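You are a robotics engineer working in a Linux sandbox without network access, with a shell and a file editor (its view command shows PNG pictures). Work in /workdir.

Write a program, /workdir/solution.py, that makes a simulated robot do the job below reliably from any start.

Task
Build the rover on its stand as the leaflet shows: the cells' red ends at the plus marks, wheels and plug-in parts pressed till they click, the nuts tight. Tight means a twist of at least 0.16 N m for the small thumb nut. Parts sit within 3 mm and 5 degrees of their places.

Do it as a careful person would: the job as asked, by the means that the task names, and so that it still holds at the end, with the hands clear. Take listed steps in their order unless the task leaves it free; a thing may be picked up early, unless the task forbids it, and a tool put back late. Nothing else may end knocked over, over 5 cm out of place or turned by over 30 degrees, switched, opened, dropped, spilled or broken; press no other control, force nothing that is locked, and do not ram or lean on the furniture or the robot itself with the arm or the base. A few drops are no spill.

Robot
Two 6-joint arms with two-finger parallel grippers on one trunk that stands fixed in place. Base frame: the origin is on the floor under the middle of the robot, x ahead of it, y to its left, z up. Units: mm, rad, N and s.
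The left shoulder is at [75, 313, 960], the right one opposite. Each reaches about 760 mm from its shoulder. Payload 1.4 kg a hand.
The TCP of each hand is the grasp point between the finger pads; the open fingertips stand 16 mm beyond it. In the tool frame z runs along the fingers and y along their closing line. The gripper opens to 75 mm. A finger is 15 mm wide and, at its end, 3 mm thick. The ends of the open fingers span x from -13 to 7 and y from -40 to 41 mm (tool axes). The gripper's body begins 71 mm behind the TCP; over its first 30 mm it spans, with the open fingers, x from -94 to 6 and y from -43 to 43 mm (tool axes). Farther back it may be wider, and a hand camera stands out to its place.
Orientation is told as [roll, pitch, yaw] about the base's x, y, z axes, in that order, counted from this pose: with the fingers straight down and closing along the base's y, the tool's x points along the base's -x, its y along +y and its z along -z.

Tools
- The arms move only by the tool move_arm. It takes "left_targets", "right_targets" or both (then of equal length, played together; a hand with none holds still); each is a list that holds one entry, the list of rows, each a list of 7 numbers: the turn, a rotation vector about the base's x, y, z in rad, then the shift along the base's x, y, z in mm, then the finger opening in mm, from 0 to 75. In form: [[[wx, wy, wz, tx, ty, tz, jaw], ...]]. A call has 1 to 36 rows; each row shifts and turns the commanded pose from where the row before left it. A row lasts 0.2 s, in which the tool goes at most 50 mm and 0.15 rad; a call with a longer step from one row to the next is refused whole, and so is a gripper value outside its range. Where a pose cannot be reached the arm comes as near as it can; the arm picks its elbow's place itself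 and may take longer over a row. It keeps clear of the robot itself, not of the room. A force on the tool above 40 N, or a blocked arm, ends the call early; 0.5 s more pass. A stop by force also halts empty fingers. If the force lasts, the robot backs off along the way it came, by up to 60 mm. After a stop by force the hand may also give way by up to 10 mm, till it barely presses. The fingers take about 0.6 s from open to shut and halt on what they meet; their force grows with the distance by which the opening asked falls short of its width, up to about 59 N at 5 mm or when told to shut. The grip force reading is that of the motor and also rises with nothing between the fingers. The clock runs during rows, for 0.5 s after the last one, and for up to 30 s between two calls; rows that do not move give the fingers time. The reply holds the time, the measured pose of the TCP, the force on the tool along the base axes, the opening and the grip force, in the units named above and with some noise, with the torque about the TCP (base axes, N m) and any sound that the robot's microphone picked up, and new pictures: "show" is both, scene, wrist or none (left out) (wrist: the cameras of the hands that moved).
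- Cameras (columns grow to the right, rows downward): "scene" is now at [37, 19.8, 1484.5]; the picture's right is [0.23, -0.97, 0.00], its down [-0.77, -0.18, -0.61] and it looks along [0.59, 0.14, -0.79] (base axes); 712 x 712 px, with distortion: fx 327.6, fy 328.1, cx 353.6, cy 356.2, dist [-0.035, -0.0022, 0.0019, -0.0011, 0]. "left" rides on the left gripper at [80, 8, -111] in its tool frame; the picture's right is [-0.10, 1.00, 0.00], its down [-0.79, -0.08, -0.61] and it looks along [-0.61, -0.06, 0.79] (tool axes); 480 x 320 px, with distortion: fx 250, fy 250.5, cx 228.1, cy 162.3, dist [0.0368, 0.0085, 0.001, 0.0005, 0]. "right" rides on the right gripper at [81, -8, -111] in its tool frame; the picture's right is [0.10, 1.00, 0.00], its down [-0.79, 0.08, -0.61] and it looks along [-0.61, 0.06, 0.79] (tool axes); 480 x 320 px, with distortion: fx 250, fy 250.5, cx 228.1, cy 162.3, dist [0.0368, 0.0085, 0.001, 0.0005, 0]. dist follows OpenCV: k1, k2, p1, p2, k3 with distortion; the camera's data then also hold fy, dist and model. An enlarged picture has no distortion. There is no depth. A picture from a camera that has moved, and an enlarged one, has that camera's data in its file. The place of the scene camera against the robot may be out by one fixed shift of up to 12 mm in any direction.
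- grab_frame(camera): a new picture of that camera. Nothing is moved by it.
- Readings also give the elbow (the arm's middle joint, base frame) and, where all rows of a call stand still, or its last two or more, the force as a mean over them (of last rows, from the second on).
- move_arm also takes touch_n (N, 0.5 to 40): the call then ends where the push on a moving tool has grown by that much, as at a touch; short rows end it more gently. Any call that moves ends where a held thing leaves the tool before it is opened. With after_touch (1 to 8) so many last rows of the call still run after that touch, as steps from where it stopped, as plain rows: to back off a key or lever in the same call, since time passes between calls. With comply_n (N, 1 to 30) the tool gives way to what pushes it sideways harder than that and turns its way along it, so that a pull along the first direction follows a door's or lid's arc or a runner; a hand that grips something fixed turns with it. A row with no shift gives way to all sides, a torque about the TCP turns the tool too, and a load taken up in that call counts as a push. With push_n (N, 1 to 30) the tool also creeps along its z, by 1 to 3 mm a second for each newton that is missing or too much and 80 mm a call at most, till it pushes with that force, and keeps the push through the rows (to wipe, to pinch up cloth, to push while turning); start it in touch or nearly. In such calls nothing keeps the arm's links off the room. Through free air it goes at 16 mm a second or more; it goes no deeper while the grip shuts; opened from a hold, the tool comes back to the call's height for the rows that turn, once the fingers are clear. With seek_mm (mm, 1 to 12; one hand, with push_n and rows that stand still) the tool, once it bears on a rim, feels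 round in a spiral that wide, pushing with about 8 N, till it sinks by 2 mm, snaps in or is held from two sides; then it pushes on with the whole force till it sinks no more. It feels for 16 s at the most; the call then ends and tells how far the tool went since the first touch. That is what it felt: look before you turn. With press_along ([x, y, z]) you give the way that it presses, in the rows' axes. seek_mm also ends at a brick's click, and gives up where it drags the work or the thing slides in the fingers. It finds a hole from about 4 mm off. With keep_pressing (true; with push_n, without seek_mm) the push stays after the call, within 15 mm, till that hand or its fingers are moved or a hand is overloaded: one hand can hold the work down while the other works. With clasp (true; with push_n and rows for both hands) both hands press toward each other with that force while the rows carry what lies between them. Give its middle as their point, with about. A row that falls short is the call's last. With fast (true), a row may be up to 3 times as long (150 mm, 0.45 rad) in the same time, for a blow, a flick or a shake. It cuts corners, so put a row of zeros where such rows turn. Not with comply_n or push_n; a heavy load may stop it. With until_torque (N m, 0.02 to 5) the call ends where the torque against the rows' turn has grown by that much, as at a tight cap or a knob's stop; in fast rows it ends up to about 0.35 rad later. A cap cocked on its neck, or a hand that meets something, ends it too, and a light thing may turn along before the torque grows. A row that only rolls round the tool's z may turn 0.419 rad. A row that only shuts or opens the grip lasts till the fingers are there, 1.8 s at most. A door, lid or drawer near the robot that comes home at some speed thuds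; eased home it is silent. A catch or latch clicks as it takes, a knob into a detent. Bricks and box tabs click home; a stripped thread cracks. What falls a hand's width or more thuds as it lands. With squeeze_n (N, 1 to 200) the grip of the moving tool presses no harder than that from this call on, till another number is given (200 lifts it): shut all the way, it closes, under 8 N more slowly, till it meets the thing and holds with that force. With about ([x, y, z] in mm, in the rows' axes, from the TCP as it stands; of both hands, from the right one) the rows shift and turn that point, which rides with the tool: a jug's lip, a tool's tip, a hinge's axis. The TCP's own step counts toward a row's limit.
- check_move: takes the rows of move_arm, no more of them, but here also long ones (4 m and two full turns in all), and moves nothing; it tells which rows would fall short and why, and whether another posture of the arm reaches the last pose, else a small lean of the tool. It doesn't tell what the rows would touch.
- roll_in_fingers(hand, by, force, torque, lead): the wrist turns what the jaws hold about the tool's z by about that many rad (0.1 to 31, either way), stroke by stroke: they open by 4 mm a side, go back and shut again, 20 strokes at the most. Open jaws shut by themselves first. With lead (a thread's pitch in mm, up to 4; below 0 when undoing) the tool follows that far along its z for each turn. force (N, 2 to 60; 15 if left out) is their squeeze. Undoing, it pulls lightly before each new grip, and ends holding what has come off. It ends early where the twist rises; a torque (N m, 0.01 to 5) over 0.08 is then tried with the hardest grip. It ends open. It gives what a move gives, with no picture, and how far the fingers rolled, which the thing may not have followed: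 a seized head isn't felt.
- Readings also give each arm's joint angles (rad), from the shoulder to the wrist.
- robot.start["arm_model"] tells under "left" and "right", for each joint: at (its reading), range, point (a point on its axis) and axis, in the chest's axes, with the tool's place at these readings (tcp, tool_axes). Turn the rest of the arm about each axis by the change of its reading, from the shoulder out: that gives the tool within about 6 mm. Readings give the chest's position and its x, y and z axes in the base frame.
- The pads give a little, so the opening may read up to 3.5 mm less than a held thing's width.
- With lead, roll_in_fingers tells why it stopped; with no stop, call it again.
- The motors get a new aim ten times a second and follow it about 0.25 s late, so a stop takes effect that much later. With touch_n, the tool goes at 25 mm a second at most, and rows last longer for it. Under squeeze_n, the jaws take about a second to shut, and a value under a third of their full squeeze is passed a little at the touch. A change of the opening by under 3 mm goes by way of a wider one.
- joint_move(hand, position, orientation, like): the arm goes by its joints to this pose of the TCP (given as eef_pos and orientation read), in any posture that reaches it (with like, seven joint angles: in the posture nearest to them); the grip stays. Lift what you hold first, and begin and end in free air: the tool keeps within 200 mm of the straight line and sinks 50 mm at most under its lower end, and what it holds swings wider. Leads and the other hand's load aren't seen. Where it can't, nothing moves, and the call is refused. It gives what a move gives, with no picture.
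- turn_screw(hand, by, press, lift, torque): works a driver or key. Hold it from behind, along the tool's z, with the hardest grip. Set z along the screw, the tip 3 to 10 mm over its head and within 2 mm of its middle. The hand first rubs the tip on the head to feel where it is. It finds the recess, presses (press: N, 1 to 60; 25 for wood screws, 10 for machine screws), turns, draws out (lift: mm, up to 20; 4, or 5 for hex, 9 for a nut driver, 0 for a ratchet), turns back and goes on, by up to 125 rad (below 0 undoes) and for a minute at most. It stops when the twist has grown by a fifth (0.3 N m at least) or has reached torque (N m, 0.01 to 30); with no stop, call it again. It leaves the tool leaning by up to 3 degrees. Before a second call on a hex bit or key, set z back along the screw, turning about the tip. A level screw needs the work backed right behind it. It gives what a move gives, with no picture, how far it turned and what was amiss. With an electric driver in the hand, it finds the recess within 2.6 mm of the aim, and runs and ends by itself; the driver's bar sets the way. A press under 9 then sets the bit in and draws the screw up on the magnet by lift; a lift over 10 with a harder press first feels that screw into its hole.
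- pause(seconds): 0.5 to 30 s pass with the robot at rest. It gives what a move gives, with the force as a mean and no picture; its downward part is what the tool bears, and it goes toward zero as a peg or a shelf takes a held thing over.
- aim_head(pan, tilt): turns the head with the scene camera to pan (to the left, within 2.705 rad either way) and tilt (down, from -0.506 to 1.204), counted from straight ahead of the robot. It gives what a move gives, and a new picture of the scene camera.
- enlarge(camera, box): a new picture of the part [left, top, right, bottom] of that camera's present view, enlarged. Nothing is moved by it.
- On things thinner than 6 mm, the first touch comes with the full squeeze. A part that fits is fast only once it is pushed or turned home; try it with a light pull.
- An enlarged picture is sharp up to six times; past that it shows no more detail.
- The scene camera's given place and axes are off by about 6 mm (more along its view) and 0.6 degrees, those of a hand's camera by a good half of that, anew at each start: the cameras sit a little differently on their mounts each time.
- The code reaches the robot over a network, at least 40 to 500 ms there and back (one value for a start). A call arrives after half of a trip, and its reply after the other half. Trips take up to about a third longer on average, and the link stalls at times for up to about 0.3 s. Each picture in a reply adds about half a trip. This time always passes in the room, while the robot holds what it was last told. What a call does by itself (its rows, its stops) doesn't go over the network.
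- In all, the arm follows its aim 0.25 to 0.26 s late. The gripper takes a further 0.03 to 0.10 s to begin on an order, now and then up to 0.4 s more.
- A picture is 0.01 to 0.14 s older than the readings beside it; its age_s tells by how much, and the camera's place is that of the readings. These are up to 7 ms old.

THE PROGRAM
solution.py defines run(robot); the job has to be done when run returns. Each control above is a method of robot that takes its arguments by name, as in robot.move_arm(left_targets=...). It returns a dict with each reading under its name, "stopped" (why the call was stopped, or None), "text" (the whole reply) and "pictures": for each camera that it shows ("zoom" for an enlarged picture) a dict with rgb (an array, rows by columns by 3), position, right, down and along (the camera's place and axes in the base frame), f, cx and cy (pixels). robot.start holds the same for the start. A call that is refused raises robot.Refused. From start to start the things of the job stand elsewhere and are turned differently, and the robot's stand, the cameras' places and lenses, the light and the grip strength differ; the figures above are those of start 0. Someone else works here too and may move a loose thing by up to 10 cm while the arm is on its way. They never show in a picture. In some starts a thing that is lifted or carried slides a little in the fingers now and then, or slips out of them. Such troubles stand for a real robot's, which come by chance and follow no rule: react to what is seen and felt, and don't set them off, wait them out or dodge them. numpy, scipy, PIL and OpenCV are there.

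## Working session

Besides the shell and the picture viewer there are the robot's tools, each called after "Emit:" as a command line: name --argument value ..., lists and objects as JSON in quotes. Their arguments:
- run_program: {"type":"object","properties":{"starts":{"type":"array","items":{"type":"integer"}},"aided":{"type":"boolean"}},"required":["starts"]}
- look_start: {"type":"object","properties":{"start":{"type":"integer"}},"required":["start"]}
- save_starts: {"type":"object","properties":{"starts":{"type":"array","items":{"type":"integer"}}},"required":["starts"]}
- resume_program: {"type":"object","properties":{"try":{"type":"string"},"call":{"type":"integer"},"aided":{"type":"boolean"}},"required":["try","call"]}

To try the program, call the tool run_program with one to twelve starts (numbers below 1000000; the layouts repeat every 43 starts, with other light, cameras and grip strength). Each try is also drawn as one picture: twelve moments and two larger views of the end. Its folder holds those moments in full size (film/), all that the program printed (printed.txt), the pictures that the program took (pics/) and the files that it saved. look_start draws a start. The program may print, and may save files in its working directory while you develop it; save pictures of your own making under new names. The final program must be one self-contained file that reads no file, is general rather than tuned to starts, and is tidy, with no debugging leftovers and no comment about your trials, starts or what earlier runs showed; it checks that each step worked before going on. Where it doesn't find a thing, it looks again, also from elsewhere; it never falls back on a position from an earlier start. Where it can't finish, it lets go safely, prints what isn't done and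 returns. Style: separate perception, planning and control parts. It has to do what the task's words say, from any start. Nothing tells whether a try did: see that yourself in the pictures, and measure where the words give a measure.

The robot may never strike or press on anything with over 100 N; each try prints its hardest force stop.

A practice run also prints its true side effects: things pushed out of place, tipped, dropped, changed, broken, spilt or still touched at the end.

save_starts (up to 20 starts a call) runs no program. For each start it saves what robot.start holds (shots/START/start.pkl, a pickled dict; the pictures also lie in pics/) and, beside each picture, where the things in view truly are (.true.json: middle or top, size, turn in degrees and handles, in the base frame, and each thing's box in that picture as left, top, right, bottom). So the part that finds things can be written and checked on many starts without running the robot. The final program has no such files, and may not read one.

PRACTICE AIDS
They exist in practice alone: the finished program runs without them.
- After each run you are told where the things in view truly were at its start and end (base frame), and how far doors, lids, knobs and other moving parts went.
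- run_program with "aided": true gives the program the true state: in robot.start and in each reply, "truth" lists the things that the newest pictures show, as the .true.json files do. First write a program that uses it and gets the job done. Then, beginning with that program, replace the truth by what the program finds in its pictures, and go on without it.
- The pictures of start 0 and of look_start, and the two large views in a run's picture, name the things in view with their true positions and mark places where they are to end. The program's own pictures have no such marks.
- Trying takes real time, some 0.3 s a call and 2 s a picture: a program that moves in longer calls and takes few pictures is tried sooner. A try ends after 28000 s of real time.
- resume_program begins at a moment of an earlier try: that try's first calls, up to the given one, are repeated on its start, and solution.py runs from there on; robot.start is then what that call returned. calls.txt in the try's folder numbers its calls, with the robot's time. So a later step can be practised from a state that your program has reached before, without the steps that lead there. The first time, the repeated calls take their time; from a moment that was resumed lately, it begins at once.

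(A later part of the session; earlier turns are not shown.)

```bash
cd /workdir; cat src/h_work.py
```

```text
from g_plan import *


# ======================================================================
# Control: taking, placing, pressing and screwing
# ======================================================================

class Hands:
    """Carries out the planner's moves, one arm at a time, and checks each by sight, feel or sound."""

    SQUEEZE, TRIES = 40, 4
    NUT_REST, PITCH = 5.2, 0.8

    def __init__(self, eyes, planner):
        self.eyes, self.planner, self.bench, self.busy = eyes, planner, eyes.bench, None

    def use(self, arm):
        """Give the bench to one arm, or to none."""
        if self.busy not in (None, arm):
            self.travel(self.busy, parking(self.busy))
        self.busy = arm

    def travel(self, arm, joints):
        arm.move(route(arm, joints, Terrain(self.bench, [arm.load])))

    def hover(self, arm, tool, rise):
        self.travel(arm, arm.calibration.joints(above(arm, tool, Terrain(self.bench, [arm.load]), rise)))

    def withdraw(self, arm):
        """Draw the hand up till it stands clear."""
        out = shifted(arm.pose, 20 * (way_out if arm.load is None else way_up)(arm.pose))
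        arm.follow(arm.line(out, 5) + arm.line(above(arm, out, Terrain(self.bench, [arm.load]), 0), 15, out))

    def calibrate(self, arm):
        """Learn where the camera sits on the hand and how the joints err."""
        self.use(arm)
        doubt = spread(0.35, 3)
        for joints, opening in self.planner.practice_postures(arm):
            arm.jaw = opening
            arm.follow(route(arm, joints, Terrain(self.bench)), rest=1)
            if opening > 40:
                doubt = self.eyes.find_mount(arm, doubt)
            self.eyes.look(arm)

    def check_reach(self, arm, tool, way):
        """Shun a pose if the robot's own body may be in the way there or on the way in."""
        tool = shifted(tool, -4 * X)
        if not arm.can_reach([shifted(tool, way + 25 * Z), shifted(tool, way), tool]):
            arm.shunned.append((tool, 8.0))
            raise Trouble("the robot's body is in the way")

    def visit(self, carry):
        """Bring the open hand over the part that it is to take, and see how that lies."""
        arm, tool = carry.arm, carry.start @ carry.grasp
        self.use(arm)
        self.check_reach(arm, tool, 25 * way_out(tool))
        self.check_reach(arm, carry.goal @ carry.grasp, (carry.part.kind.depth + 6) * carry.entry)
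        carry.part.pose, arm.jaw = carry.start, carry.opening
        self.hover(arm, shifted(tool, 25 * way_out(tool)), 10)
        self.eyes.locate(arm, carry.part)

    def straddle(self, arm, part, grasp, see):
        """Lower the open fingers round a part; see is the way to look at it from close by."""
        tool = part.pose @ grasp
        out = way_out(tool)
        rise = 4 + np.max((apply(part.pose, part.shape.points) - apply(tool, 16 * Z)) @ out)
        arm.go(shifted(tool, rise * out), 8)
        see(arm, part)
        if not is_near(part.pose @ grasp, tool, 8, 15):
            raise Trouble(f"the {part.kind.name} has been moved")
        tool = part.pose @ grasp
        arm.settle(shifted(tool, rise * out), out, 1.5)
        arm.go(tool, 4, free=False)
        note("down", difference(arm.pose, tool))
        if not is_near(arm.pose, tool, 5.5, 3):
            arm.shunned.append((tool, 1.0))
            raise Trouble(f"the fingers do not get round the {part.kind.name}")
        arm.take_stock()
        arm.settle(tool, 0 * out, 1.4, 2)

    def take(self, carry):
        arm, part = carry.arm, carry.part
        self.straddle(arm, part, carry.grasp, self.eyes.locate)
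        before = arm.pose
        arm.grip(0, self.SQUEEZE, rest=2)
        note("shut", arm.width, carry.width, difference(arm.pose, part.pose @ carry.grasp), difference(arm.pose, before))
        if not -3.5 < arm.width - carry.width < 2.5:
            arm.shunned.append((before, 1.0))
            arm.grip(carry.opening, rest=1)
            part.rough = True
            raise Trouble(f"the fingers have not shut on the {part.kind.name} as they should")
        closing = arm.pose[:3, 1]
        part.pose = shifted(part.pose, closing * (closing @ (arm.pose @ inverse(carry.grasp) - part.pose)[:3, 3]))
        self.eyes.see_grasped(arm, part)
        if carry.engaged:
            carry.goal = turned_like(part.kind, carry.goal, part.pose)
        else:
            self.withdraw(arm)

    def check_load(self, arm):
        if not self.eyes.see_load(arm):
            raise Trouble(f"the {arm.name} hand's camera does not make out the {arm.load.kind.name} or the bench")

    def deliver(self, carry):
        """Bring the held part into its seat; if it is not bound there or does not go in, rest it on the bench."""
        arm = carry.arm
        if carry.seat:
            if any(self.try_seat(carry, attempt) for attempt in range(self.TRIES)):
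                return self.release(carry)
            arm.shunned.append((carry.goal @ carry.grasp, 1.5))
        if (carry.seat or not self.planner.adjust(carry)) and not self.planner.set_down(carry):
            raise Trouble(f"no place is found for the {carry.part.kind.name}")
        self.hover(arm, carry.tool(10), 5)
        self.eyes.see_load(arm)
        arm.go(carry.tool(5), 6)
        arm.settle(carry.tool(5), Z, 2)
        arm.go(carry.tool(-3), 2, rest=1, free=False)
        self.release(carry)

    def approach(self, carry):
        """Bring the held part before its seat; tell whether it still sits in the fingers as planned."""
        arm, kind, hold = carry.arm, carry.part.kind, carry.arm.hold
        if not self.planner.adjust(carry):
            return False
        if kind is NUT:
            self.planner.first_turn(carry)
        self.hover(arm, carry.tool(kind.depth + 6), 5)
        self.check_load(arm)
        if not is_near(arm.hold, hold, 3, 4):
            return False
        arm.go(carry.tool(kind.depth + 4), 6)
        self.check_load(arm)
        arm.settle(carry.tool(kind.depth + 3), carry.entry, 0.7)
        note("ready", difference(arm.pose, carry.tool(kind.depth + 3)))
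        return True

    def try_seat(self, carry, attempt):
        """Tell whether the held part has gone into its seat; if not, it is drawn back."""
        arm, kind, entered = carry.arm, carry.part.kind, carry.engaged
        if not (entered or self.approach(carry)):
            return False
        arm.sounds, carry.engaged = [], True
        if kind is NUT:
            if self.start_nut(carry, 2 + 0.6 * attempt):
                return True
        elif entered or self.enter(carry, 3.5 + 0.7 * attempt):
            if self.press_home(carry) if kind.push else self.slide_home(carry):
                return True
        if carry.way_left() < (8 if kind is NUT else kind.depth - 2) and self.is_fast(carry):
            self.press(carry, kind.push + 2)
            return True
        print(f"The {kind.name} has not gone in.")
        arm.go(carry.tool(kind.depth + 6), 4)
        carry.engaged = False
        self.withdraw(arm)
        return False

    def is_fast(self, carry):
        """Tell whether the part stands up to a short pull; a longer one would lift the chassis off its stand."""
        arm, way = carry.arm, max(carry.way_left(), 0)
        for pull in (7, 15) if way > 1.5 else (7,):
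            arm.go(carry.tool(way + pull), 2, rest=1, free=False)
            if self.eyes.look(arm).sure and carry.way_left() > way + 2:
                return False
        note("FAST", way, carry.way_left())
        return True

    def lean(self, carry, way):
        """Bring the part to some way short of its goal and let it bear lightly on whatever stops it."""
        arm, force = carry.arm, carry.gentle_force()
        arm.move(arm.line(carry.tool(way), 2) + [carry.bearing(way, force * k / 3) for k in (1, 2, 3)], rest=1, free=False)
        note("probe", force, difference(arm.pose, carry.tool(0)), carry.part.kind.depth)

    def feel(self, carry, way, radius):
        """Rub the part round in a spiral while it bears lightly on whatever stops it; the aim allows for where it has strayed."""
        force, twist, middle = carry.gentle_force(), 0.015 * (carry.part.kind is DECK), np.clip(-0.7 * carry.aside(), -2, 2)
        spiral = [carry.bearing(way, force, middle + radius * (k + 4) / 28 * np.array([np.cos(k * np.pi / 4), np.sin(k * np.pi / 4)]),
                                twist * np.sin(k / 2)) for k in range(25)]
        carry.arm.move(spiral + [carry.bearing(way, force, middle), carry.bearing(way, force)], rest=1, free=False)
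        note("felt", difference(carry.arm.pose, carry.tool(0)))

    def enter(self, carry, radius):
        """Find the mouth of the seat; tell whether the part is in it, unless the seat is too shallow to tell."""
        depth = carry.part.kind.depth
        self.lean(carry, depth - 2)
        if carry.way_left() > depth - 4.5:
            self.feel(carry, depth - 2, radius)
        return carry.way_left() < depth - 4.5 or depth < 8 and carry.part.kind.push > 0

    def slide_home(self, carry):
        arm = carry.arm
        arm.go(carry.tool(-3), 3, rest=1, free=False)
        for again in (True, False):
            self.eyes.see_load(arm)
            note("seen", difference(arm.pose @ arm.hold, carry.goal))
            if is_near(arm.pose @ arm.hold, carry.goal, 6.5 if carry.part.kind is SPACER else 2.5, 3.5) and carry.way_left() < 3.5:
                return True
            if again:
                self.feel(carry, -2, 2)
                arm.go(carry.tool(-2), 3, free=False)
        return False

    def press(self, carry, force):
        """Push the part straight toward its seat with some force; tell whether it has clicked."""
        arm, way = carry.arm, max(carry.way_left(), 0)
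        rising = [carry.bearing(way * (1 - share), force * share) for share in np.linspace(0.2, 1, 9)]
        arm.follow(rising + rising[-1:] * 3 + [carry.bearing(0, force * share) for share in (0.6, 0.3, 0.1, 0)], free=False)
        note("pushed", force, difference(arm.pose, carry.tool(0)))
        return [s for s in arm.sounds if s in ("snap", "pop")][-1:] == ["snap"]

    def press_home(self, carry):
        """Press ever harder till the part clicks; if it is all but home, the fingertips may be what holds it up."""
        rises = [1.5, 2.0] if carry.entry[2] > 0.9 else []
        for more in (0, 4, 8, 11):
            if more and rises and carry.way_left() < 4:
                self.grip_higher(carry, rises.pop())
            elif more:
                self.feel(carry, carry.way_left() - 2, 3.5)
            if self.press(carry, carry.part.kind.push + more):
                return True
        return False

    def grip_higher(self, carry, rise):
        """Shift the fingers up on a part that stands in its seat."""
        arm, before = carry.arm, carry.arm.pose
        arm.load, hold = None, arm.hold
        arm.grip(carry.release, rest=1)
        arm.settle(shifted(before, (rise + 0.4) * Z), 0 * Z, 0.8, 3)
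        arm.grip(0, self.SQUEEZE, rest=2)
        arm.load, arm.hold = carry.part, inverse(shifted(before, Z * (arm.pose - before)[2, 3])) @ before @ hold
        note("regrip", difference(arm.pose, before), arm.width)

    def start_nut(self, carry, radius):
        """Set the nut on its post and give it a first turn."""
        arm, way, angle = carry.arm, self.NUT_REST - 1, carry.turn
        self.lean(carry, way)
        self.feel(carry, way, radius)
        turns = np.linspace(0, -angle, int(angle / 0.14) + 2)[1:]
        arm.move([carry.bearing(way, carry.gentle_force(), spin=a) for a in turns] + [carry.bearing(way, 0, spin=-angle)], free=False)
        carry.goal = nudged(carry.goal, np.r_[-angle * Z, 0 * Z])
        self.eyes.see_load(arm)
        note("seen", difference(arm.pose @ arm.hold, carry.goal))
        return is_near(spun_like(NUT, arm.pose @ arm.hold, carry.goal), shifted(carry.goal, (self.NUT_REST - 0.6) * Z), 2.2, 6)

    def release(self, carry):
        arm, part = carry.arm, carry.part
        screwed = part.kind is NUT and carry.seat is not None
        part.pose, part.seat, part.level, arm.load = shifted(carry.goal, screwed * self.NUT_REST * Z), carry.seat, True, None
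        arm.sounds = []
        arm.grip(carry.release, rest=1)
        self.withdraw(arm)
        seen = self.eyes.see_left(arm, part)
        if part.seat and part.kind is WHEEL and not seen:
            self.level_wheel(carry)
        if "pop" in arm.sounds or not (seen or screwed or part.seat and part.kind.push):
            part.seat, part.rough = None, True
            raise Trouble(f"the {part.kind.name} has not stayed where it was put")

    def level_wheel(self, carry):
        """Draw a mounted wheel gently outward, so that its motor drops back if it has ridden up in its bay."""
        arm = carry.arm
        arm.go(shifted(carry.tool(0), 30 * Z), 8)
        arm.settle(shifted(carry.tool(0), 30 * Z), Z, 1.5)
        arm.go(carry.tool(0), 4, free=False)
        arm.grip(0, 15, rest=2)
        arm.move([carry.bearing(0, -force) for force in (1, 2, 3, 3, 2, 1, 0)], rest=1, free=False)
        arm.grip(carry.release, rest=1)
        self.withdraw(arm)
        note("levelled", self.eyes.see_left(arm, carry.part))

    def put_back(self, carry):
        """Rest whatever the fingers hold, by feel alone, where it was taken."""
        arm, tool = carry.arm, carry.start @ carry.grasp
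        try:
            self.withdraw(arm)
            self.hover(arm, tool, 30)
        except (Trouble, Slip):
            tool = shifted(arm.pose, (self.bench.level - arm.pose[2, 3]) * Z)
        arm.load = None
        arm.follow(arm.line(shifted(tool, -5 * Z), 4), free=False, touch_n=5)
        arm.grip(arm.width + 10, rest=1)

    def recover(self, carry):
        """Leave the busy hand empty and clear of the bench; a part that may have entered its seat is let go there."""
        arm = self.busy
        if arm is None:
            return
        if arm.load is not None and carry.engaged:
            arm.load.pose, arm.load.rough, arm.load = shifted(carry.goal, max(carry.way_left(), 0) * carry.entry), True, None
            arm.grip(carry.release, rest=1)
        elif arm.load is not None:
            part, arm.load = arm.load, None
            arm.grip(0, self.SQUEEZE, rest=3)
            if arm.width > 3:
                arm.load, arm.held_width = part, arm.width
                self.put_back(carry)
            self.bench.lose(part)
        elif arm.jaw == 0 and arm.width > 1:
            arm.grip(arm.width + 9, rest=1)
        if Terrain(self.bench).headroom(apply(arm.pose, carried_points(arm))) < 15:
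            self.withdraw(arm)

    def tighten(self, nut):
        """Turn a nut down, stroke by stroke, till it twice stands up to a firm twist."""
        stroke = self.planner.stroke(nut)
        arm, turned, stops = stroke.arm, 0.0, 0
        note("stroke", arm.name, stroke.cost, np.degrees(stroke.angle), np.degrees(np.arccos(-stroke.tool(0, 0)[2, 2])))
        self.use(arm)
        nut.pose, arm.jaw = shifted(stroke.start, stroke.height(nut) * Z), stroke.OPENING
        self.hover(arm, stroke.tool(0, 25), 0)
        self.eyes.see_nut(arm, nut)
        self.straddle(arm, nut, stroke.grasp, self.eyes.see_nut)
        for count in itertools.count(1):
            firm = stops > 0 or turned > 18 * np.pi
            push = 0 if stroke.height(nut) < 3.5 else 1.5 if turned < 4 * np.pi else 4
            angle, stopped = self.turn_nut(stroke, nut, firm, push)
            turned, stops = turned + angle, stops + 1 if stopped else 0
            if stops == 3 or turned > 24 * np.pi:
                break
            if count % 4 == 0:
                self.eyes.see_nut(arm, nut)
            arm.settle(stroke.tool(0, stroke.height(nut)), 0 * Z, 2.5, 2)
        self.withdraw(arm)
        self.eyes.see_nut(arm, nut)
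        if stops < 3 or stroke.height(nut) > 1.8:
            arm.shunned.append((stroke.tool(0, 0), 1.5))
            raise Trouble("the nut has not come down tight")

    def turn_nut(self, stroke, nut, firm, push):
        """One stroke there and back; returns the angle turned and whether the twist has stopped it."""
        arm, height = stroke.arm, stroke.height(nut)
        angle, pace, squeeze, torque = (min(stroke.angle, 1.2), 0.04, 45, 0.3) if firm else (stroke.angle, 0.14, 20, 0.2)
        lower = max(height - self.PITCH * angle / (2 * np.pi), 0)
        path = stroke.path((0, angle), (height, lower), pace, push) + [arm.calibration.joints(stroke.tool(angle, lower))]
        arm.jaw = 0
        stopped = not arm.follow(path, pause=1, free=False, squeeze_n=squeeze, until_torque=torque)
        reached = -difference(arm.pose, stroke.tool(0, height))[2]
        note("turned", firm, arm.width, np.degrees(reached), difference(arm.pose, stroke.tool(reached, lower)), stroke.drift)
        if arm.width < 15:
            self.withdraw(arm)
            arm.grip(stroke.OPENING, rest=1)
            if not self.eyes.see_nut(arm, nut):
                self.bench.lose(nut)
            raise Trouble("the fingers have lost the nut")
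        if stopped and "torque" not in arm.halt:
            arm.shunned.append((stroke.tool(reached, 0), 1.5))
            raise Trouble(f"the hand was stopped at the nut: {arm.halt}")
        if not stopped and not firm:
            stroke.drift[:2] += 0.4 * difference(arm.pose, stroke.tool(reached, lower))[3:5]
        nut.pose, arm.jaw = shifted(stroke.start, (height if stopped else lower) * Z), stroke.OPENING
        arm.move(stroke.path((reached, 0), (stroke.height(nut),) * 2, 0.14), pause=1, squeeze_n=200)
        return reached, stopped


# ======================================================================
# The job
# ======================================================================

class Builder:
    """Goes through the leaflet's steps, and tries again when one has not worked."""

    ATTEMPTS = 18

    def __init__(self, robot):
        self.arms = [Arm(robot, "left"), Arm(robot, "right")]
        for arm in self.arms:
            arm.follow(arm.sweep(parking(arm)))
        self.eyes = Eyes(robot)
        self.bench = self.eyes.bench
        self.planner = Planner(self.bench, self.arms)
        self.hands = Hands(self.eyes, self.planner)
        self.mishaps = (Trouble, Slip, robot.Refused, np.linalg.LinAlgError)
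        self.carry = None

    def prepare(self):
        for arm in reversed(self.arms):
            self.hands.calibrate(arm)
        self.scan(self.bench.chassis.pose[:3, 3] + 100 * X)

    def look_down_on(self, place):
        """Bring a hand's camera over a place; returns its arm, or None if neither gets there."""
        lookout = self.planner.lookout(place)
        if lookout is not None:
            arm, tool = lookout
            self.hands.use(arm)
            arm.jaw = WIDEST_JAW
            with contextlib.suppress(Trouble):
                self.hands.travel(arm, arm.calibration.joints(tool))
                return arm
        return None

    def scan(self, near, kind=None):
        """Look over the bench with the hands' cameras till it lacks no part, or none of one kind."""
        for place in self.planner.scan_places(near):
            if not any(kind in (None, k) for k in self.bench.lacking()):
                return
            arm = self.look_down_on(place)
            if arm is not None:
                self.eyes.scan(arm)

    def find(self, kind):
        """Look for the parts of some kind that have got lost; one at least has to be known."""
        if kind not in self.bench.lacking():
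            return
        near = self.carry.part.middle if self.carry else self.bench.chassis.pose[:3, 3]
        self.hands.use(None)
        self.eyes.review()
        self.scan(near, kind)
        if not self.bench.loose(kind):
            self.hands.use(None)
            self.eyes.review(least=0.8)
        if not self.bench.loose(kind):
            self.bench.refuted = []
            raise Trouble(f"the {kind.name} is nowhere to be seen")

    def reconsider(self, seat):
        """Look again, from near, at the loose parts that belong in a seat or seem to lie in its way."""
        place = (self.bench.chassis.pose @ seat.pose)[:3, 3]
        for part in [p for p in self.bench.parts if p.seat is None and (p.kind is seat.kind or p.rough and length(p.middle - place) < 120)]:
            part.rough, arm = True, self.look_down_on(part.middle)
            if arm is None:
                self.bench.lose(part)
            else:
                self.eyes.locate(arm, part)

    def bring(self, seat):
        """Carry a part to a seat, or one stage nearer to it."""
        self.find(seat.kind)
        try:
            carry = self.carry = self.planner.next_carry(seat)
        except Trouble:
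            self.reconsider(seat)
            raise
        note("carry", seat.name, carry)
        self.hands.visit(carry)
        way = self.planner.way_in(carry.part, seat)
        carry.engaged = carry.seat is not None and np.isfinite(way)
        if not seat.kind.push and way < (np.inf if seat.kind is NUT else 2):
            carry.part.seat = seat
        elif self.planner.confirm(carry):
            self.hands.take(carry)
            self.hands.deliver(carry)

    def mount(self, seat):
        """Tell whether a step has been done."""
        for _ in range(self.ATTEMPTS):
            try:
                if self.bench.mounted(seat) is None:
                    self.bring(seat)
                if self.bench.mounted(seat) is not None:
                    if seat.kind is NUT:
                        self.hands.tighten(self.bench.mounted(seat))
                    return True
            except self.mishaps as mishap:
                print(f"{seat.name}: {mishap}")
                if self.carry:
                    self.carry.shun(0.5)
                with contextlib.suppress(*self.mishaps):
                    self.hands.recover(self.carry)
        return False

    def stand_clear(self):
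        for _ in range(3):
            with contextlib.suppress(*self.mishaps):
                self.hands.recover(self.carry)
                return self.hands.use(None)
            self.hands.withdraw(self.hands.busy)


def run(robot):
    left = list(STEPS)
    try:
        builder = Builder(robot)
        builder.prepare()
        while left and builder.mount(left[0]):
            left.pop(0)
        builder.stand_clear()
    except Trouble as trouble:
        print(f"Stopped: {trouble}.")
    print("Not done: " + ", ".join(seat.name for seat in left) + "." if left else "The rover is built.")
```

```bash
cd /workdir; cat src/g_plan.py
```

```text
from f_eyes import *


# ======================================================================
# Planning: which hand takes a part, how, and along which way
# ======================================================================

def lattice(corners, pace):
    """Points that cover a quadrilateral."""
    a, b, c, d = np.asarray(corners, float)
    u, v = (np.linspace(0, 1, int(max(length(p), length(q)) / pace) + 2) for p, q in ((b - a, c - d), (d - a, c - b)))
    u, v = u[:, None, None], v[None, :, None]
    return ((1 - u) * (1 - v) * a + u * (1 - v) * b + u * v * c + (1 - u) * v * d).reshape(-1, 3)


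def block_skin(x0, x1, y0, y1, z0, z1, pace):
    ring = [(x0, y0), (x1, y0), (x1, y1), (x0, y1)]
    sides = [[(*a, z0), (*b, z0), (*b, z1), (*a, z1)] for a, b in zip(ring, ring[1:] + ring[:1])]
    return np.vstack([lattice(face, pace) for face in sides + [[(*p, z1) for p in ring]]])


@functools.cache
def hand_skin():
    """Points on the shut hand, how each moves as the jaws open, and the gap that it should keep from things."""
    finger = np.vstack([lattice([(a[1], a[k], a[0]), (a[2], a[k], a[0]), (b[2], b[k], b[0]), (b[1], b[k], b[0])], 5 if b[0] > -20 else 12)
                        for a, b in zip(FINGER_SECTIONS, FINGER_SECTIONS[1:]) for k in (3, 4)])
    rigid = np.vstack([block_skin(-94, 6, -43, 43, -100, -70, 16), block_skin(-94, 25, -50, 50, -200, -105, 30),
                       block_skin(20, 96, -24, 24, -135, -97, 16)])
    points = np.vstack([finger, finger * [1, -1, 1], rigid])
    opening = np.repeat([0.5, -0.5, 0], [len(finger), len(finger), len(rigid)])[:, None] * Y
    return points, opening, np.interp(-points[:, 2], [-10, 70], [2.5, 8])


def hand_points(opening):
    points, slide, _ = hand_skin()
    return points + slide * np.asarray(opening)[..., None, None]


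class Terrain:
    """A map of the heights on the bench, in cells of 1 mm."""

    GAPS, HALF = (0, 1, 2, 3, 5, 8, 16), np.array([340, 620])

    def __init__(self, bench, without=()):
        self.corner = bench.chassis.pose[:2, 3] - self.HALF
        heights = np.full(2 * self.HALF, bench.level, np.float32)
        for body in bench.bodies([bench.mat, *without]) + bench.obstacles:
            points, planes = apply(body.pose, body.shape.points), body.shape.planes @ inverse(body.pose)
            for (a, b), (c, d) in zip(body.shape.point_ranges, body.shape.face_ranges):
                self.raise_to(heights, points[a:b], planes[c:d])
        self.maps = {}
        for gap in range(self.GAPS[-1] + 1):
            if gap in self.GAPS:
                self.maps[gap] = heights
            heights = cv2.dilate(heights, cv2.getStructuringElement(cv2.MORPH_RECT if gap % 2 else cv2.MORPH_CROSS, (3, 3)))

    def raise_to(self, heights, points, planes):
        """Raise the map to the upper side of a convex solid."""
        flat = points[:, :2] - self.corner
        low, high = (np.clip(v, 0, heights.shape).astype(int) for v in (flat.min(axis=0), flat.max(axis=0) + 2))
        if np.all(high > low):
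            inside = cv2.fillConvexPoly(np.zeros(high - low, np.uint8), cv2.convexHull(np.int32((flat - low)[:, ::-1] * 16)), 1, shift=4)
            x, y = (np.arange(a, b) + c for a, b, c in zip(low, high, self.corner))
            top = np.full(inside.shape, points[:, 2].max())
            for a, b, c, d in planes[planes[:, 2] > 0.2]:
                top = np.minimum(top, -(a * x[:, None] + b * y + d) / c)
            window = heights[low[0]:high[0], low[1]:high[1]]
            np.maximum(window, top, out=window, where=inside > 0, casting="unsafe")

    def heights(self, points, gap):
        """The greatest heights within a gap round some points."""
        x, y = (np.clip((points[..., k] - self.corner[k] + 0.5).astype(int), 0, 2 * self.HALF[k] - 1) for k in (0, 1))
        return self.maps[gap][x, y]

    def clearance(self, points):
        """How far, up to 8 mm, each point is from the things on the bench."""
        clear = np.full(points.shape[:-1], 8.0)
        near = points[..., 2] < self.heights(points, 8) + 8
        close = points[near]
        clear[near] = np.max([np.minimum(gap, close[:, 2] - self.heights(close, gap)) for gap in self.GAPS[:-1]], axis=0)
        return clear

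    def headroom(self, points):
        """How far some points stand above all that is near them."""
        return (points[..., 2] - self.heights(points, 16)).min(axis=-1)

    def room(self, points):
        """Like the headroom, but a wall beside the points only counts by how near it is."""
        return np.maximum(points[..., 2] - self.heights(points, 16), self.clearance(points) - 8).min(axis=-1)


class Grasps:
    """Ways to hold a kind of part: the tool's pose in the part's frame, the width and a cost for each.

    turns are the turns that map the part onto itself; those that turn it over cost a little.
    """

    def __init__(self, kind, tools, widths, costs):
        self.tools, self.widths, self.costs = np.array(tools), np.array(widths), np.array(costs)
        spins = [np.eye(3)] if kind.axis is None else [turn(kind.axis * a) for a in np.radians(np.arange(0, 360, 10))]
        self.turns = np.array([pose(axes=twin @ spin) for twin in kind.twins for spin in spins])
        self.turn_costs = (0 if kind is SPACER else 0.8) * (np.arange(len(self.turns)) >= len(spins))


@functools.cache
def grasps_of(kind):
    """All the grasps in which the fingers meet a part only with their pads."""
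    found, shape = [], kind.shape
    for point, closing, width, cost in kind.pinches:
        skin = hand_points(width + 1.5)
        skin = skin[skin[:, 2] > -110]
        lengthwise = kind.axis is not None and abs(closing @ kind.axis) > 0.9
        start = -X if closing[2] > 0.9 else unit(np.cross(closing, np.cross(closing, Z)))
        pitches = np.radians(np.arange(-45, 46, 15) if lengthwise else np.arange(0, 360, 7.5))
        signs = (1, -1) if kind.axis is None or lengthwise else (1,)
        for pitch, sign, (bite, loss) in itertools.product(pitches, signs, kind.bites):
            along = turn(closing * pitch) @ start
            tool = pose(point - bite * along, np.c_[np.cross(sign * closing, along), sign * closing, along])
            points = apply(tool, skin)
            points = points[np.linalg.norm(points - kind.middle, axis=1) < kind.radius + 1]
            depth = np.maximum.reduceat(points @ shape.planes[:, :3].T + shape.planes[:, 3], [a for a, _ in shape.face_ranges], axis=1)
            if depth.min(initial=1) > 0.2:
                found.append((tool, width, cost + loss))
    return Grasps(kind, *zip(*found))


def posture_costs(arm, tools, entry=Z, fine=False):
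    """Best are joints far from their stops, fingers that point down and close level, and a camera that looks down past the robot.

    For fine work it matters more that the camera looks down, since it tells distances along its view poorly.
    """
    costs = np.full(tools.shape[:-2], np.inf)
    downward = (tools[..., 2, 2] < -0.5) & (np.abs(tools[..., 2, 1]) < 0.65)
    T = tools[downward]
    away = T.copy()
    away[:, :3, 3] += 20 * entry + 45 * Z
    q = arm.calibration.joints(T)
    margin = np.minimum(arm.margin(q), arm.margin(arm.calibration.joints(away)))
    view, place, to_camera = -(T[:, 2, :3] @ arm.mount[:3, 2]), T[:, :3, 3], T[:, :3, :3] @ arm.mount[:3, 3]
    passing = place + to_camera * np.clip((PLATE_TOP - place[:, 2:]) / np.maximum(to_camera[:, 2:], 1), 0, 1)
    hidden = np.clip((PLATE_FRONT + 25 - passing[:, 0]) / 15, 0, 1) * (np.abs(passing[:, 1]) < PLATE_SIDE)
    cost = (0.6 * np.maximum(0.16 / np.maximum(margin, 0.03) - 1, 0) + 4 * np.maximum(q[:, 2] - 2.5, 0) + 1.5 * (1 + T[:, 2, 2])
            + 6 * T[:, 2, 1] ** 2 + 4.5 * np.maximum(0.6 - view, 0) + 10 * fine * np.maximum(0.5 - view, 0) + 6 * hidden)
    for tool, loss in arm.shunned:
        unlike = (3 - np.sum(T[:, :3, :3] * tool[:3, :3], axis=(1, 2))) / 0.1 + np.sum((place - tool[:3, 3]) ** 2, axis=1) / 20 ** 2
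        cost += loss * np.exp(-unlike)
    costs[downward] = np.where(margin > 0.03, cost, np.inf)
    return costs


def crowding(tools, openings, terrain):
    """A cost for how near the hand comes to things at each of some poses; the robot keeps a wide-open hand off its plate."""
    costs = np.zeros(len(tools))
    for k in range(0, len(tools), 100):
        turns, places = np.swapaxes(tools[k:k + 100, :3, :3], 1, 2), tools[k:k + 100, None, :3, 3]
        share = (terrain.clearance(hand_points(openings[k:k + 100]) @ turns + places) / hand_skin()[2]).min(axis=1, initial=1)
        costs[k:k + 100] = np.where(share > 0.3, 6 * (1 - share) ** 2, np.inf)
        if places[..., 0].min() < PLATE_FRONT + 150:
            x, y, z = np.moveaxis(hand_points(WIDEST_JAW) @ turns + places, -1, 0)
            beside = (z > PLATE_BOTTOM - 8) & (z < PLATE_TOP - 20) & (np.abs(y) < PLATE_SIDE + 10)
            costs[k:k + 100] += 0.25 * (beside * (PLATE_FRONT + 20 - x)).max(axis=1, initial=0)
    return costs


class Stance:
    """The best way for one arm to have each grasp on a part at one pose.

    It is worked out lazily: costs holds lower bounds until work_out has been called for a grasp.
    plays: by how much the fingers may open beyond the part's width, each with a cost.
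    """

    TAKING, RELEASING = ((12, 0.0), (8, 0.2), (5, 0.6)), ((14, 0.0), (8.4, 0.05), (5.6, 0.2), (3.5, 0.6))

    def __init__(self, arm, grasps, at, terrain, entry=Z, releasing=False):
        self.arm, self.grasps, self.terrain, self.entry = arm, grasps, terrain, entry
        self.plays = self.RELEASING if releasing else self.TAKING
        self.turned = at @ grasps.turns
        self.postures = posture_costs(arm, self.turned[None] @ grasps.tools[:, None], entry, releasing) + grasps.turn_costs
        self.costs = self.postures.min(axis=1)
        self.done = ~np.isfinite(self.costs)
        self.spins, self.openings = np.zeros(len(self.costs), int), np.zeros(len(self.costs))

    def work_out(self, chosen):
        chosen = chosen[~self.done[chosen]]
        self.costs[chosen], self.done[chosen] = np.inf, True
        for spins, (play, loss) in itertools.product(np.argsort(self.postures[chosen], axis=1).T, self.plays):
            hopeful = self.postures[chosen, spins] + loss < self.costs[chosen] - 0.1
            if hopeful.any():
                k, spin = chosen[hopeful], spins[hopeful]
                opening = np.minimum(self.grasps.widths[k] + play, WIDEST_JAW)
                costs = self.postures[k, spin] + loss + crowding(self.turned[spin] @ self.grasps.tools[k], opening, self.terrain)
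                better = costs < self.costs[k]
                self.costs[k[better]], self.openings[k[better]], self.spins[k[better]] = costs[better], opening[better], spin[better]


def cheapest(stances):
    """The cost and the number of the grasp that serves best in all of some stances."""
    while True:
        costs = stances[0].grasps.costs + sum(s.costs for s in stances)
        order = np.argsort(costs)
        if not np.isfinite(costs[order[0]]) or all(s.done[order[0]] for s in stances):
            return costs[order[0]], order[0]
        for stance in stances:
            stance.work_out(order[~stance.done[order] & np.isfinite(costs[order])][:12])


class Carry:
    """The cheapest way to take a part from one pose to another with one grasp, given a stance for each arm at both.

    engaged tells that the part may have entered its seat; turn is the first turn that a nut is to get there.
    """

    def __init__(self, takes, leaves):
        (self.cost, k), take, leave = min(((cheapest(pair), *pair) for pair in zip(takes, leaves)), key=lambda c: c[0][0])
        self.arm, self.entry, self.grasp, self.width = take.arm, leave.entry, take.grasps.tools[k], take.grasps.widths[k]
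        self.start, self.opening, self.take_cost = take.turned[take.spins[k]], take.openings[k], take.costs[k]
        self.goal, self.release = leave.turned[leave.spins[k]], leave.openings[k]
        self.part, self.seat, self.engaged, self.turn = None, None, False, 0.0

    def across(self):
        """Two directions square to the way in."""
        first = unit(X - self.entry * self.entry[0])
        return np.array([first, np.cross(self.entry, first)])

    def tool(self, way, aside=(0, 0), spin=0.0):
        """The tool's pose when the part is some way short of its goal, and maybe a little aside and spun."""
        return nudged(self.goal, np.r_[spin * self.entry, way * self.entry + aside @ self.across()]) @ inverse(self.arm.hold)

    def bearing(self, way, force, aside=(0, 0), spin=0.0):
        """The aim with which the part, if it is held up at that pose, is pressed toward its goal."""
        tool = self.tool(way, aside, spin)
        return self.arm.bearing(tool, (tool @ self.arm.hold)[:3, 3], -force * self.entry)

    def gentle_force(self):
        return 6.0 / self.arm.softness(self.goal[:3, 3], self.entry)

    def shun(self, loss):
        self.arm.shunned += [(self.start @ self.grasp, loss), (self.goal @ self.grasp, loss)]

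    def way_left(self):
        return (self.arm.pose @ self.arm.hold - self.goal)[:3, 3] @ self.entry

    def aside(self):
        """How far the part is beside its way in."""
        return self.across() @ (self.arm.pose @ self.arm.hold - self.goal)[:3, 3]


class Stroke:
    """The best clockwise turn that an arm can give a nut on its post with one of some grasps.

    drift is by how much the arm's reckoning has strayed from the post at the end of the turn.
    """

    STEP, LONGEST, OPENING = np.radians(5), 32, 32.0

    def __init__(self, arm, at, tools, losses, terrain):
        spins = np.array([at @ pose(axes=rot_z(-a)) for a in np.arange(72) * self.STEP])
        tools, losses = tools[(at @ tools)[:, 2, 2] < -0.5], losses[(at @ tools)[:, 2, 2] < -0.5]
        T = spins[None] @ tools[:, None]
        costs = posture_costs(arm, T)
        open_ = costs < 3.5
        cramped = crowding(T[open_], np.full(open_.sum(), self.OPENING), terrain)
        costs[open_] += np.where(cramped < 1.5, cramped, np.inf)
        costs[~open_] = np.inf
        worst = np.maximum.accumulate([np.roll(costs, -n, axis=1) for n in range(self.LONGEST + 1)])
        totals = 0.5 * worst + losses[:, None] + 30 / (np.arange(self.LONGEST + 1)[:, None, None] + 0.5)
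        self.arm, self.cost, self.drift = arm, totals.min(initial=np.inf), np.zeros(3)
        if np.isfinite(self.cost):
            n, k, spin = np.unravel_index(totals.argmin(), totals.shape)
            self.angle, self.start, self.grasp = n * self.STEP, spins[spin], tools[k]

    def tool(self, angle, height):
        """The tool's pose when it has turned by an angle, with the nut at some height over its seat."""
        return shifted(self.start, height * Z + self.drift * angle / self.angle) @ pose(axes=rot_z(-angle)) @ self.grasp

    def height(self, nut):
        return (nut.pose - self.start)[2, 3]

    def path(self, angles, heights, pace, force=0.0):
        n = int(abs(angles[1] - angles[0]) / pace) + 1
        return [self.arm.bearing(self.tool(*at), self.start[:3, 3], -force * Z)
                for at in np.linspace(*np.transpose([angles, heights]), n + 1)[1:]]


class Planner:
    """Chooses the next carry for a seat: straight there if it can, else to a better place on the bench."""

    REGRASP = 4.0

    def __init__(self, bench, arms):
        self.bench, self.arms = bench, arms

    def stances(self, kind, at, terrain, **options):
        return [Stance(arm, grasps_of(kind), at, terrain, **options) for arm in self.arms]

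    def next_carry(self, seat):
        kind, chassis = seat.kind, self.bench.chassis.pose
        takes = {p: self.stances(kind, p.pose, Terrain(self.bench, [p])) for p in self.bench.loose(kind)}
        parts = [p for p, stances in takes.items() if any(np.isfinite(cheapest([s])[0]) for s in stances)]
        if not parts:
            raise Trouble(f"no hand can get at the {kind.name}")
        takes = [takes[p] for p in parts]
        seats = [s for s in STEPS[STEPS.index(seat):] if s.kind is kind and self.bench.mounted(s) is None][:len(parts)]
        terrain = Terrain(self.bench, parts)
        leaves = [self.stances(kind, chassis @ s.pose, terrain, entry=chassis[:3, :3] @ s.entry, releasing=True) for s in seats]
        carries = [[Carry(take, leave) for take in takes] for leave in leaves]
        order = min(itertools.permutations(range(len(parts)), len(seats)), key=lambda order: 0.01 * self.way(parts[order[0]], seat)
                    * (kind is not SPACER) + sum(min(row[k].cost, 12) for row, k in zip(carries, order)))
        k = next((k for k in order if self.way(parts[k], seat) < 15), order[0])
        carry = carries[0][k]
        carry.seat = seat
        least = min(cheapest([s])[0] for s in leaves[0]) + min(cheapest([s])[0] for s in takes[k])
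        if not np.isfinite(least):
            raise Trouble(f"no hand can get at the place of the {kind.name}")
        if carry.cost > least + self.REGRASP:
            carry = min(carry, self.detour(parts[k], takes[k], leaves[0]), key=lambda c: c.cost)
        if not np.isfinite(carry.cost):
            raise Trouble(f"no way is found to bring the {kind.name} to its place")
        carry.part = parts[k]
        return carry

    def way(self, part, seat):
        return length(part.pose[:3, 3] - (self.bench.chassis.pose @ seat.pose)[:3, 3])

    def free_places(self, part, terrain):
        """Level places with room round them, in easy reach of the left, both or the right arm."""
        bench, room = self.bench, part.kind.radius + 14
        x0, y0 = bench.chassis.pose[:2, 3]
        spots = np.array([(x, y, 0) for x in np.arange(bench.front + room + 10, x0 + 130, 10) for y in np.arange(y0 - 480, y0 + 480, 10)])
        ring = np.array([(r * np.cos(a), r * np.sin(a), 0) for r in np.linspace(0, room, 5) for a in np.arange(12) * np.pi / 6])
        heights = terrain.heights(spots[:, None] + ring, 5)
        spots[:, 2] = heights.max(axis=1)
        spots = spots[(np.ptp(heights, axis=1) < 1) & (spots[:, 2] < bench.level + BOARD_HEIGHT + 1)]
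        cramped = np.clip(terrain.heights(spots[:, None] + 3 * ring, 16) - spots[:, 2:], 0, 40).mean(axis=1)
        return [spots[np.argmin(np.hypot(spots[:, 0] - 400, spots[:, 1] - y) + 8 * cramped)] for y in (260, 0, -260)] if len(spots) else []

    def resting_poses(self, part, terrain):
        """Poses in which a part can be put down at the free places."""
        kind = part.kind
        for place, rest in itertools.product(self.free_places(part, terrain), resting_turns(kind)):
            upright = kind.axis is not None and abs(rest[2] @ kind.axis) > 0.99
            if rest[2, 2] > 0.99 or kind is SPACER or part.pose[2, 2] < 0.8:
                for yaw in [0] if upright else np.radians(np.arange(0, 360 if len(kind.twins) == 1 else 180, 45)):
                    axes = rot_z(yaw) @ rest
                    yield pose(place - axes @ kind.middle - Z * ((kind.shape.points - kind.middle) @ axes[2]).min(), axes)

    def detour(self, part, takes, leaves):
        """The first carry of the cheapest chain that rests the part once or twice on its way."""
        terrain = Terrain(self.bench, [part])
        stops = [self.stances(part.kind, at, terrain) for at in self.resting_poses(part, terrain)]
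        carries = [Carry(takes, stop) for stop in stops]
        onward = np.array([Carry(stop, leaves).cost for stop in stops])
        totals = np.array([c.cost for c in carries]) + self.REGRASP + onward
        for k in np.argsort([c.cost for c in carries])[:8]:
            for later in np.argsort(onward)[:6]:
                ends = carries[k].cost + 2 * self.REGRASP + onward[later]
                if ends < totals.min():
                    totals[k] = min(totals[k], ends + Carry(stops[k], stops[later]).cost)
        for carry, total in zip(carries, totals):
            carry.cost = total
        return min(carries, key=lambda c: c.cost, default=Carry(takes, leaves))

    def confirm(self, carry):
        """Tell whether a carry is still good, now that its part has been seen from near."""
        part = carry.part
        tool = part.pose @ carry.grasp
        cost = posture_costs(carry.arm, tool[None]) + crowding(tool[None], np.array([carry.opening]), Terrain(self.bench, [part]))
        return is_near(tool, carry.start @ carry.grasp, 15, 17) and cost[0] < carry.take_cost + 1.5

    def way_in(self, part, seat):
        """How far a part that has entered a seat has still to go; infinite if it lies elsewhere."""
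        goal, entry = self.bench.chassis.pose @ seat.pose, self.bench.chassis.pose[:3, :3] @ seat.entry
        at = turned_like(part.kind, part.pose, goal)
        way = np.clip((at - goal)[:3, 3] @ entry, 0, part.kind.depth)
        return way if is_near(at, shifted(goal, way * entry), 2.5, 6) else np.inf

    def held(self, arm):
        return Grasps(arm.load.kind, [inverse(arm.hold)], [arm.held_width + 0.5], [0])

    def adjust(self, carry):
        """Bring a carry into line with how its part sits in the fingers; tell whether it can still be done."""
        arm = carry.arm
        stance = Stance(arm, self.held(arm), carry.goal, Terrain(self.bench, [arm.load]), carry.entry, releasing=True)
        if np.isfinite(cheapest([stance])[0]):
            carry.goal, carry.release = stance.turned[stance.spins[0]], stance.openings[0]
            return True
        return is_near(carry.tool(0), carry.goal @ carry.grasp, 3.5, 4)

    def set_down(self, carry):
        """Turn a carry into one that rests its part on the bench; tell whether a place is found."""
        arm = carry.arm
        terrain = Terrain(self.bench, [arm.load])
        stances = [Stance(arm, self.held(arm), at, terrain) for at in self.resting_poses(arm.load, terrain)]
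        stance = min(stances, key=lambda s: cheapest([s])[0], default=None)
        if stance is None or not np.isfinite(stance.costs[0]):
            return False
        carry.seat, carry.entry, carry.goal, carry.release = None, Z, stance.turned[stance.spins[0]], stance.openings[0]
        return True

    def first_turn(self, carry):
        """Spin the goal of a nut so that the hand can go on to turn it, and note by which angle it can."""
        arm = carry.arm
        over = pose(axes=NUT.twins[int(carry.goal[2, 2] < 0)])
        stroke = Stroke(arm, self.bench.chassis.pose @ carry.seat.pose, inverse(arm.hold @ over)[None], np.zeros(1),
                        Terrain(self.bench, [arm.load]))
        carry.goal, carry.turn = (stroke.start @ over, stroke.angle) if np.isfinite(stroke.cost) else (carry.goal, 0.0)

    def stroke(self, nut):
        at, terrain, grasps = self.bench.chassis.pose @ nut.seat.pose, Terrain(self.bench, [nut]), grasps_of(NUT)
        firm = grasps.costs < 0.8
        stroke = min((Stroke(arm, at, grasps.tools[firm], grasps.costs[firm], terrain) for arm in self.arms), key=lambda s: s.cost)
        if not np.isfinite(stroke.cost) or stroke.angle < 0.3:
            raise Trouble("no hand can turn the nut")
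        return stroke

    def practice_postures(self, arm):
        """Unlike postures over the bench, each with an opening, in which an arm can learn its errors."""
        side = -arm.linkage.sign
        for x, y, z, roll, pitch, opening in ((-130, 90, 130, 0, 0.15, 75), (-60, 170, 110, 0.9, 0.1, 45), (-70, 60, 90, -0.7, 0.45, 30)):
            place = self.bench.chassis.pose[:3, 3] + (x, side * y, z)
            out = place[:2] - arm.linkage.base[:2]
            axes = rot_z(np.arctan2(out[1], out[0])) @ rot_y(np.pi - pitch) @ rot_z(side * roll)
            while arm.margin(arm.calibration.joints(pose(place, axes))) < 0.1 and length(place[:2] - arm.linkage.base[:2]) > 300:
                place[:2] -= 10 * unit(out)
            yield arm.calibration.joints(pose(place, axes)), opening

    def lookout(self, place):
        """The arm and the tool pose that serve best to look at a place from above, or None."""
        terrain, rated = Terrain(self.bench), []
        axes = [pose(axes=rot_z(yaw) @ rot_y(np.pi + lean) @ rot_z(roll))
                for yaw, lean, roll in itertools.product(np.arange(12) * np.pi / 6, (0, 0.3, 0.6), np.arange(12) * np.pi / 6)]
        for arm in self.arms:
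            tools = pose(place) @ np.array(axes) @ pose(-apply(arm.mount, (0, -50, 250)))
            costs = posture_costs(arm, tools) + 3 * tools[:, 2, :3] @ arm.mount[:3, 2]
            rated += [(costs[k], arm, tools[k]) for k in np.argsort(costs)[:40]
                      if np.isfinite(costs[k]) and terrain.headroom(apply(tools[k], hand_points(WIDEST_JAW))) > 25]
        return min(rated, key=lambda r: r[0])[1:] if rated else None

    def scan_places(self, near):
        """Places whose surroundings cover the bench, beginning near some place."""
        middle = np.r_[self.bench.chassis.pose[:2, 3], self.bench.level]
        return sorted((middle + (x, y, 0) for x in (-90, 90) for y in (-400, -200, 0, 200, 400)), key=lambda p: length((p - near)[:2]))


def parking(arm):
    return arm.linkage.joints(pose((230, -480 * arm.linkage.sign, 1020), rot_y(np.pi)))


def carried_points(arm, opening=None):
    """Points on the hand and on what it holds, in the tool frame."""
    points = hand_points(arm.width if opening is None else opening)
    return points if arm.load is None else np.vstack([points, apply(arm.hold, arm.load.shape.points)])


def above(arm, tool, terrain, least, room=18):
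    """A pose at least some way over a tool pose, at which the hand and its load stand clear of the bench."""
    for rise in np.arange(least, least + 100, 4):
        lifted = shifted(tool, rise * Z)
        if terrain.headroom(apply(lifted, carried_points(arm))) > room:
            return lifted
    return shifted(tool, (least + 30) * Z)


def route(arm, goal, terrain):
    """Joint angles that lead to a posture over everything on the bench, and not much higher."""
    points, rated = carried_points(arm, max(arm.width, arm.jaw)), []
    ups = [np.array([0, -lift, fold, 0, 0, 0])
           for lift, fold in ((0, 0), (0.05, 0), (0.1, 0), (0.17, 0.03), (0.26, 0.08), (0.4, 0.25), (0.6, 0.5))]
    for first, last in sorted((pair for pair in np.ndindex(len(ups), len(ups)) if np.ptp(pair) < 3), key=sum):
        corners = [arm.q] + [arm.q + ups[first]] * (first > 0) + [goal + ups[last]] * (last > 0) + [goal]
        path = [q for start, end in zip(corners, corners[1:]) for q in arm.sweep(end, start)]
        tools = np.array([arm.calibration.tool(q) for q in [arm.q] + path])
        tools = np.concatenate([np.linspace(a, b, 4, endpoint=False) for a, b in zip(tools, tools[1:])] + [tools[-1:]])
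        room = terrain.room(points @ np.swapaxes(tools[:, :3, :3], 1, 2) + tools[:, None, :3, 3])
        way = np.r_[0, np.cumsum(np.linalg.norm(np.diff(tools[:, :3, 3], axis=0), axis=1))]
        wanted = np.minimum(np.minimum(room[0] + 0.2 * way, room[-1] + 0.2 * (way[-1] - way)) - 4, 30)
        shortfall = np.sum(np.maximum(wanted - room, 0) ** 2)
        rated.append((shortfall + 8 * (first + last), room.min() - min(room[0], room[-1], 8), path))
        if shortfall < 5:
            break
    _, spare, path = min(rated, key=lambda r: r[0] + 1e4 * (r[1] < -4))
    if spare < -4:
        raise Trouble("no free way is found for the arm")
    return path


def way_up(tool):
    """Straight up or, close to the robot's plate, up and away from that."""
    return unit(Z + X * np.clip((PLATE_FRONT + 62 - tool[0, 3]) / 30, 0, 1))


def way_out(tool):
    """The direction nearest to the way up in which open fingers slide off a part."""
    up, closing = way_up(tool), tool[:3, 1]
    return unit(up - (up @ closing) * closing)
```

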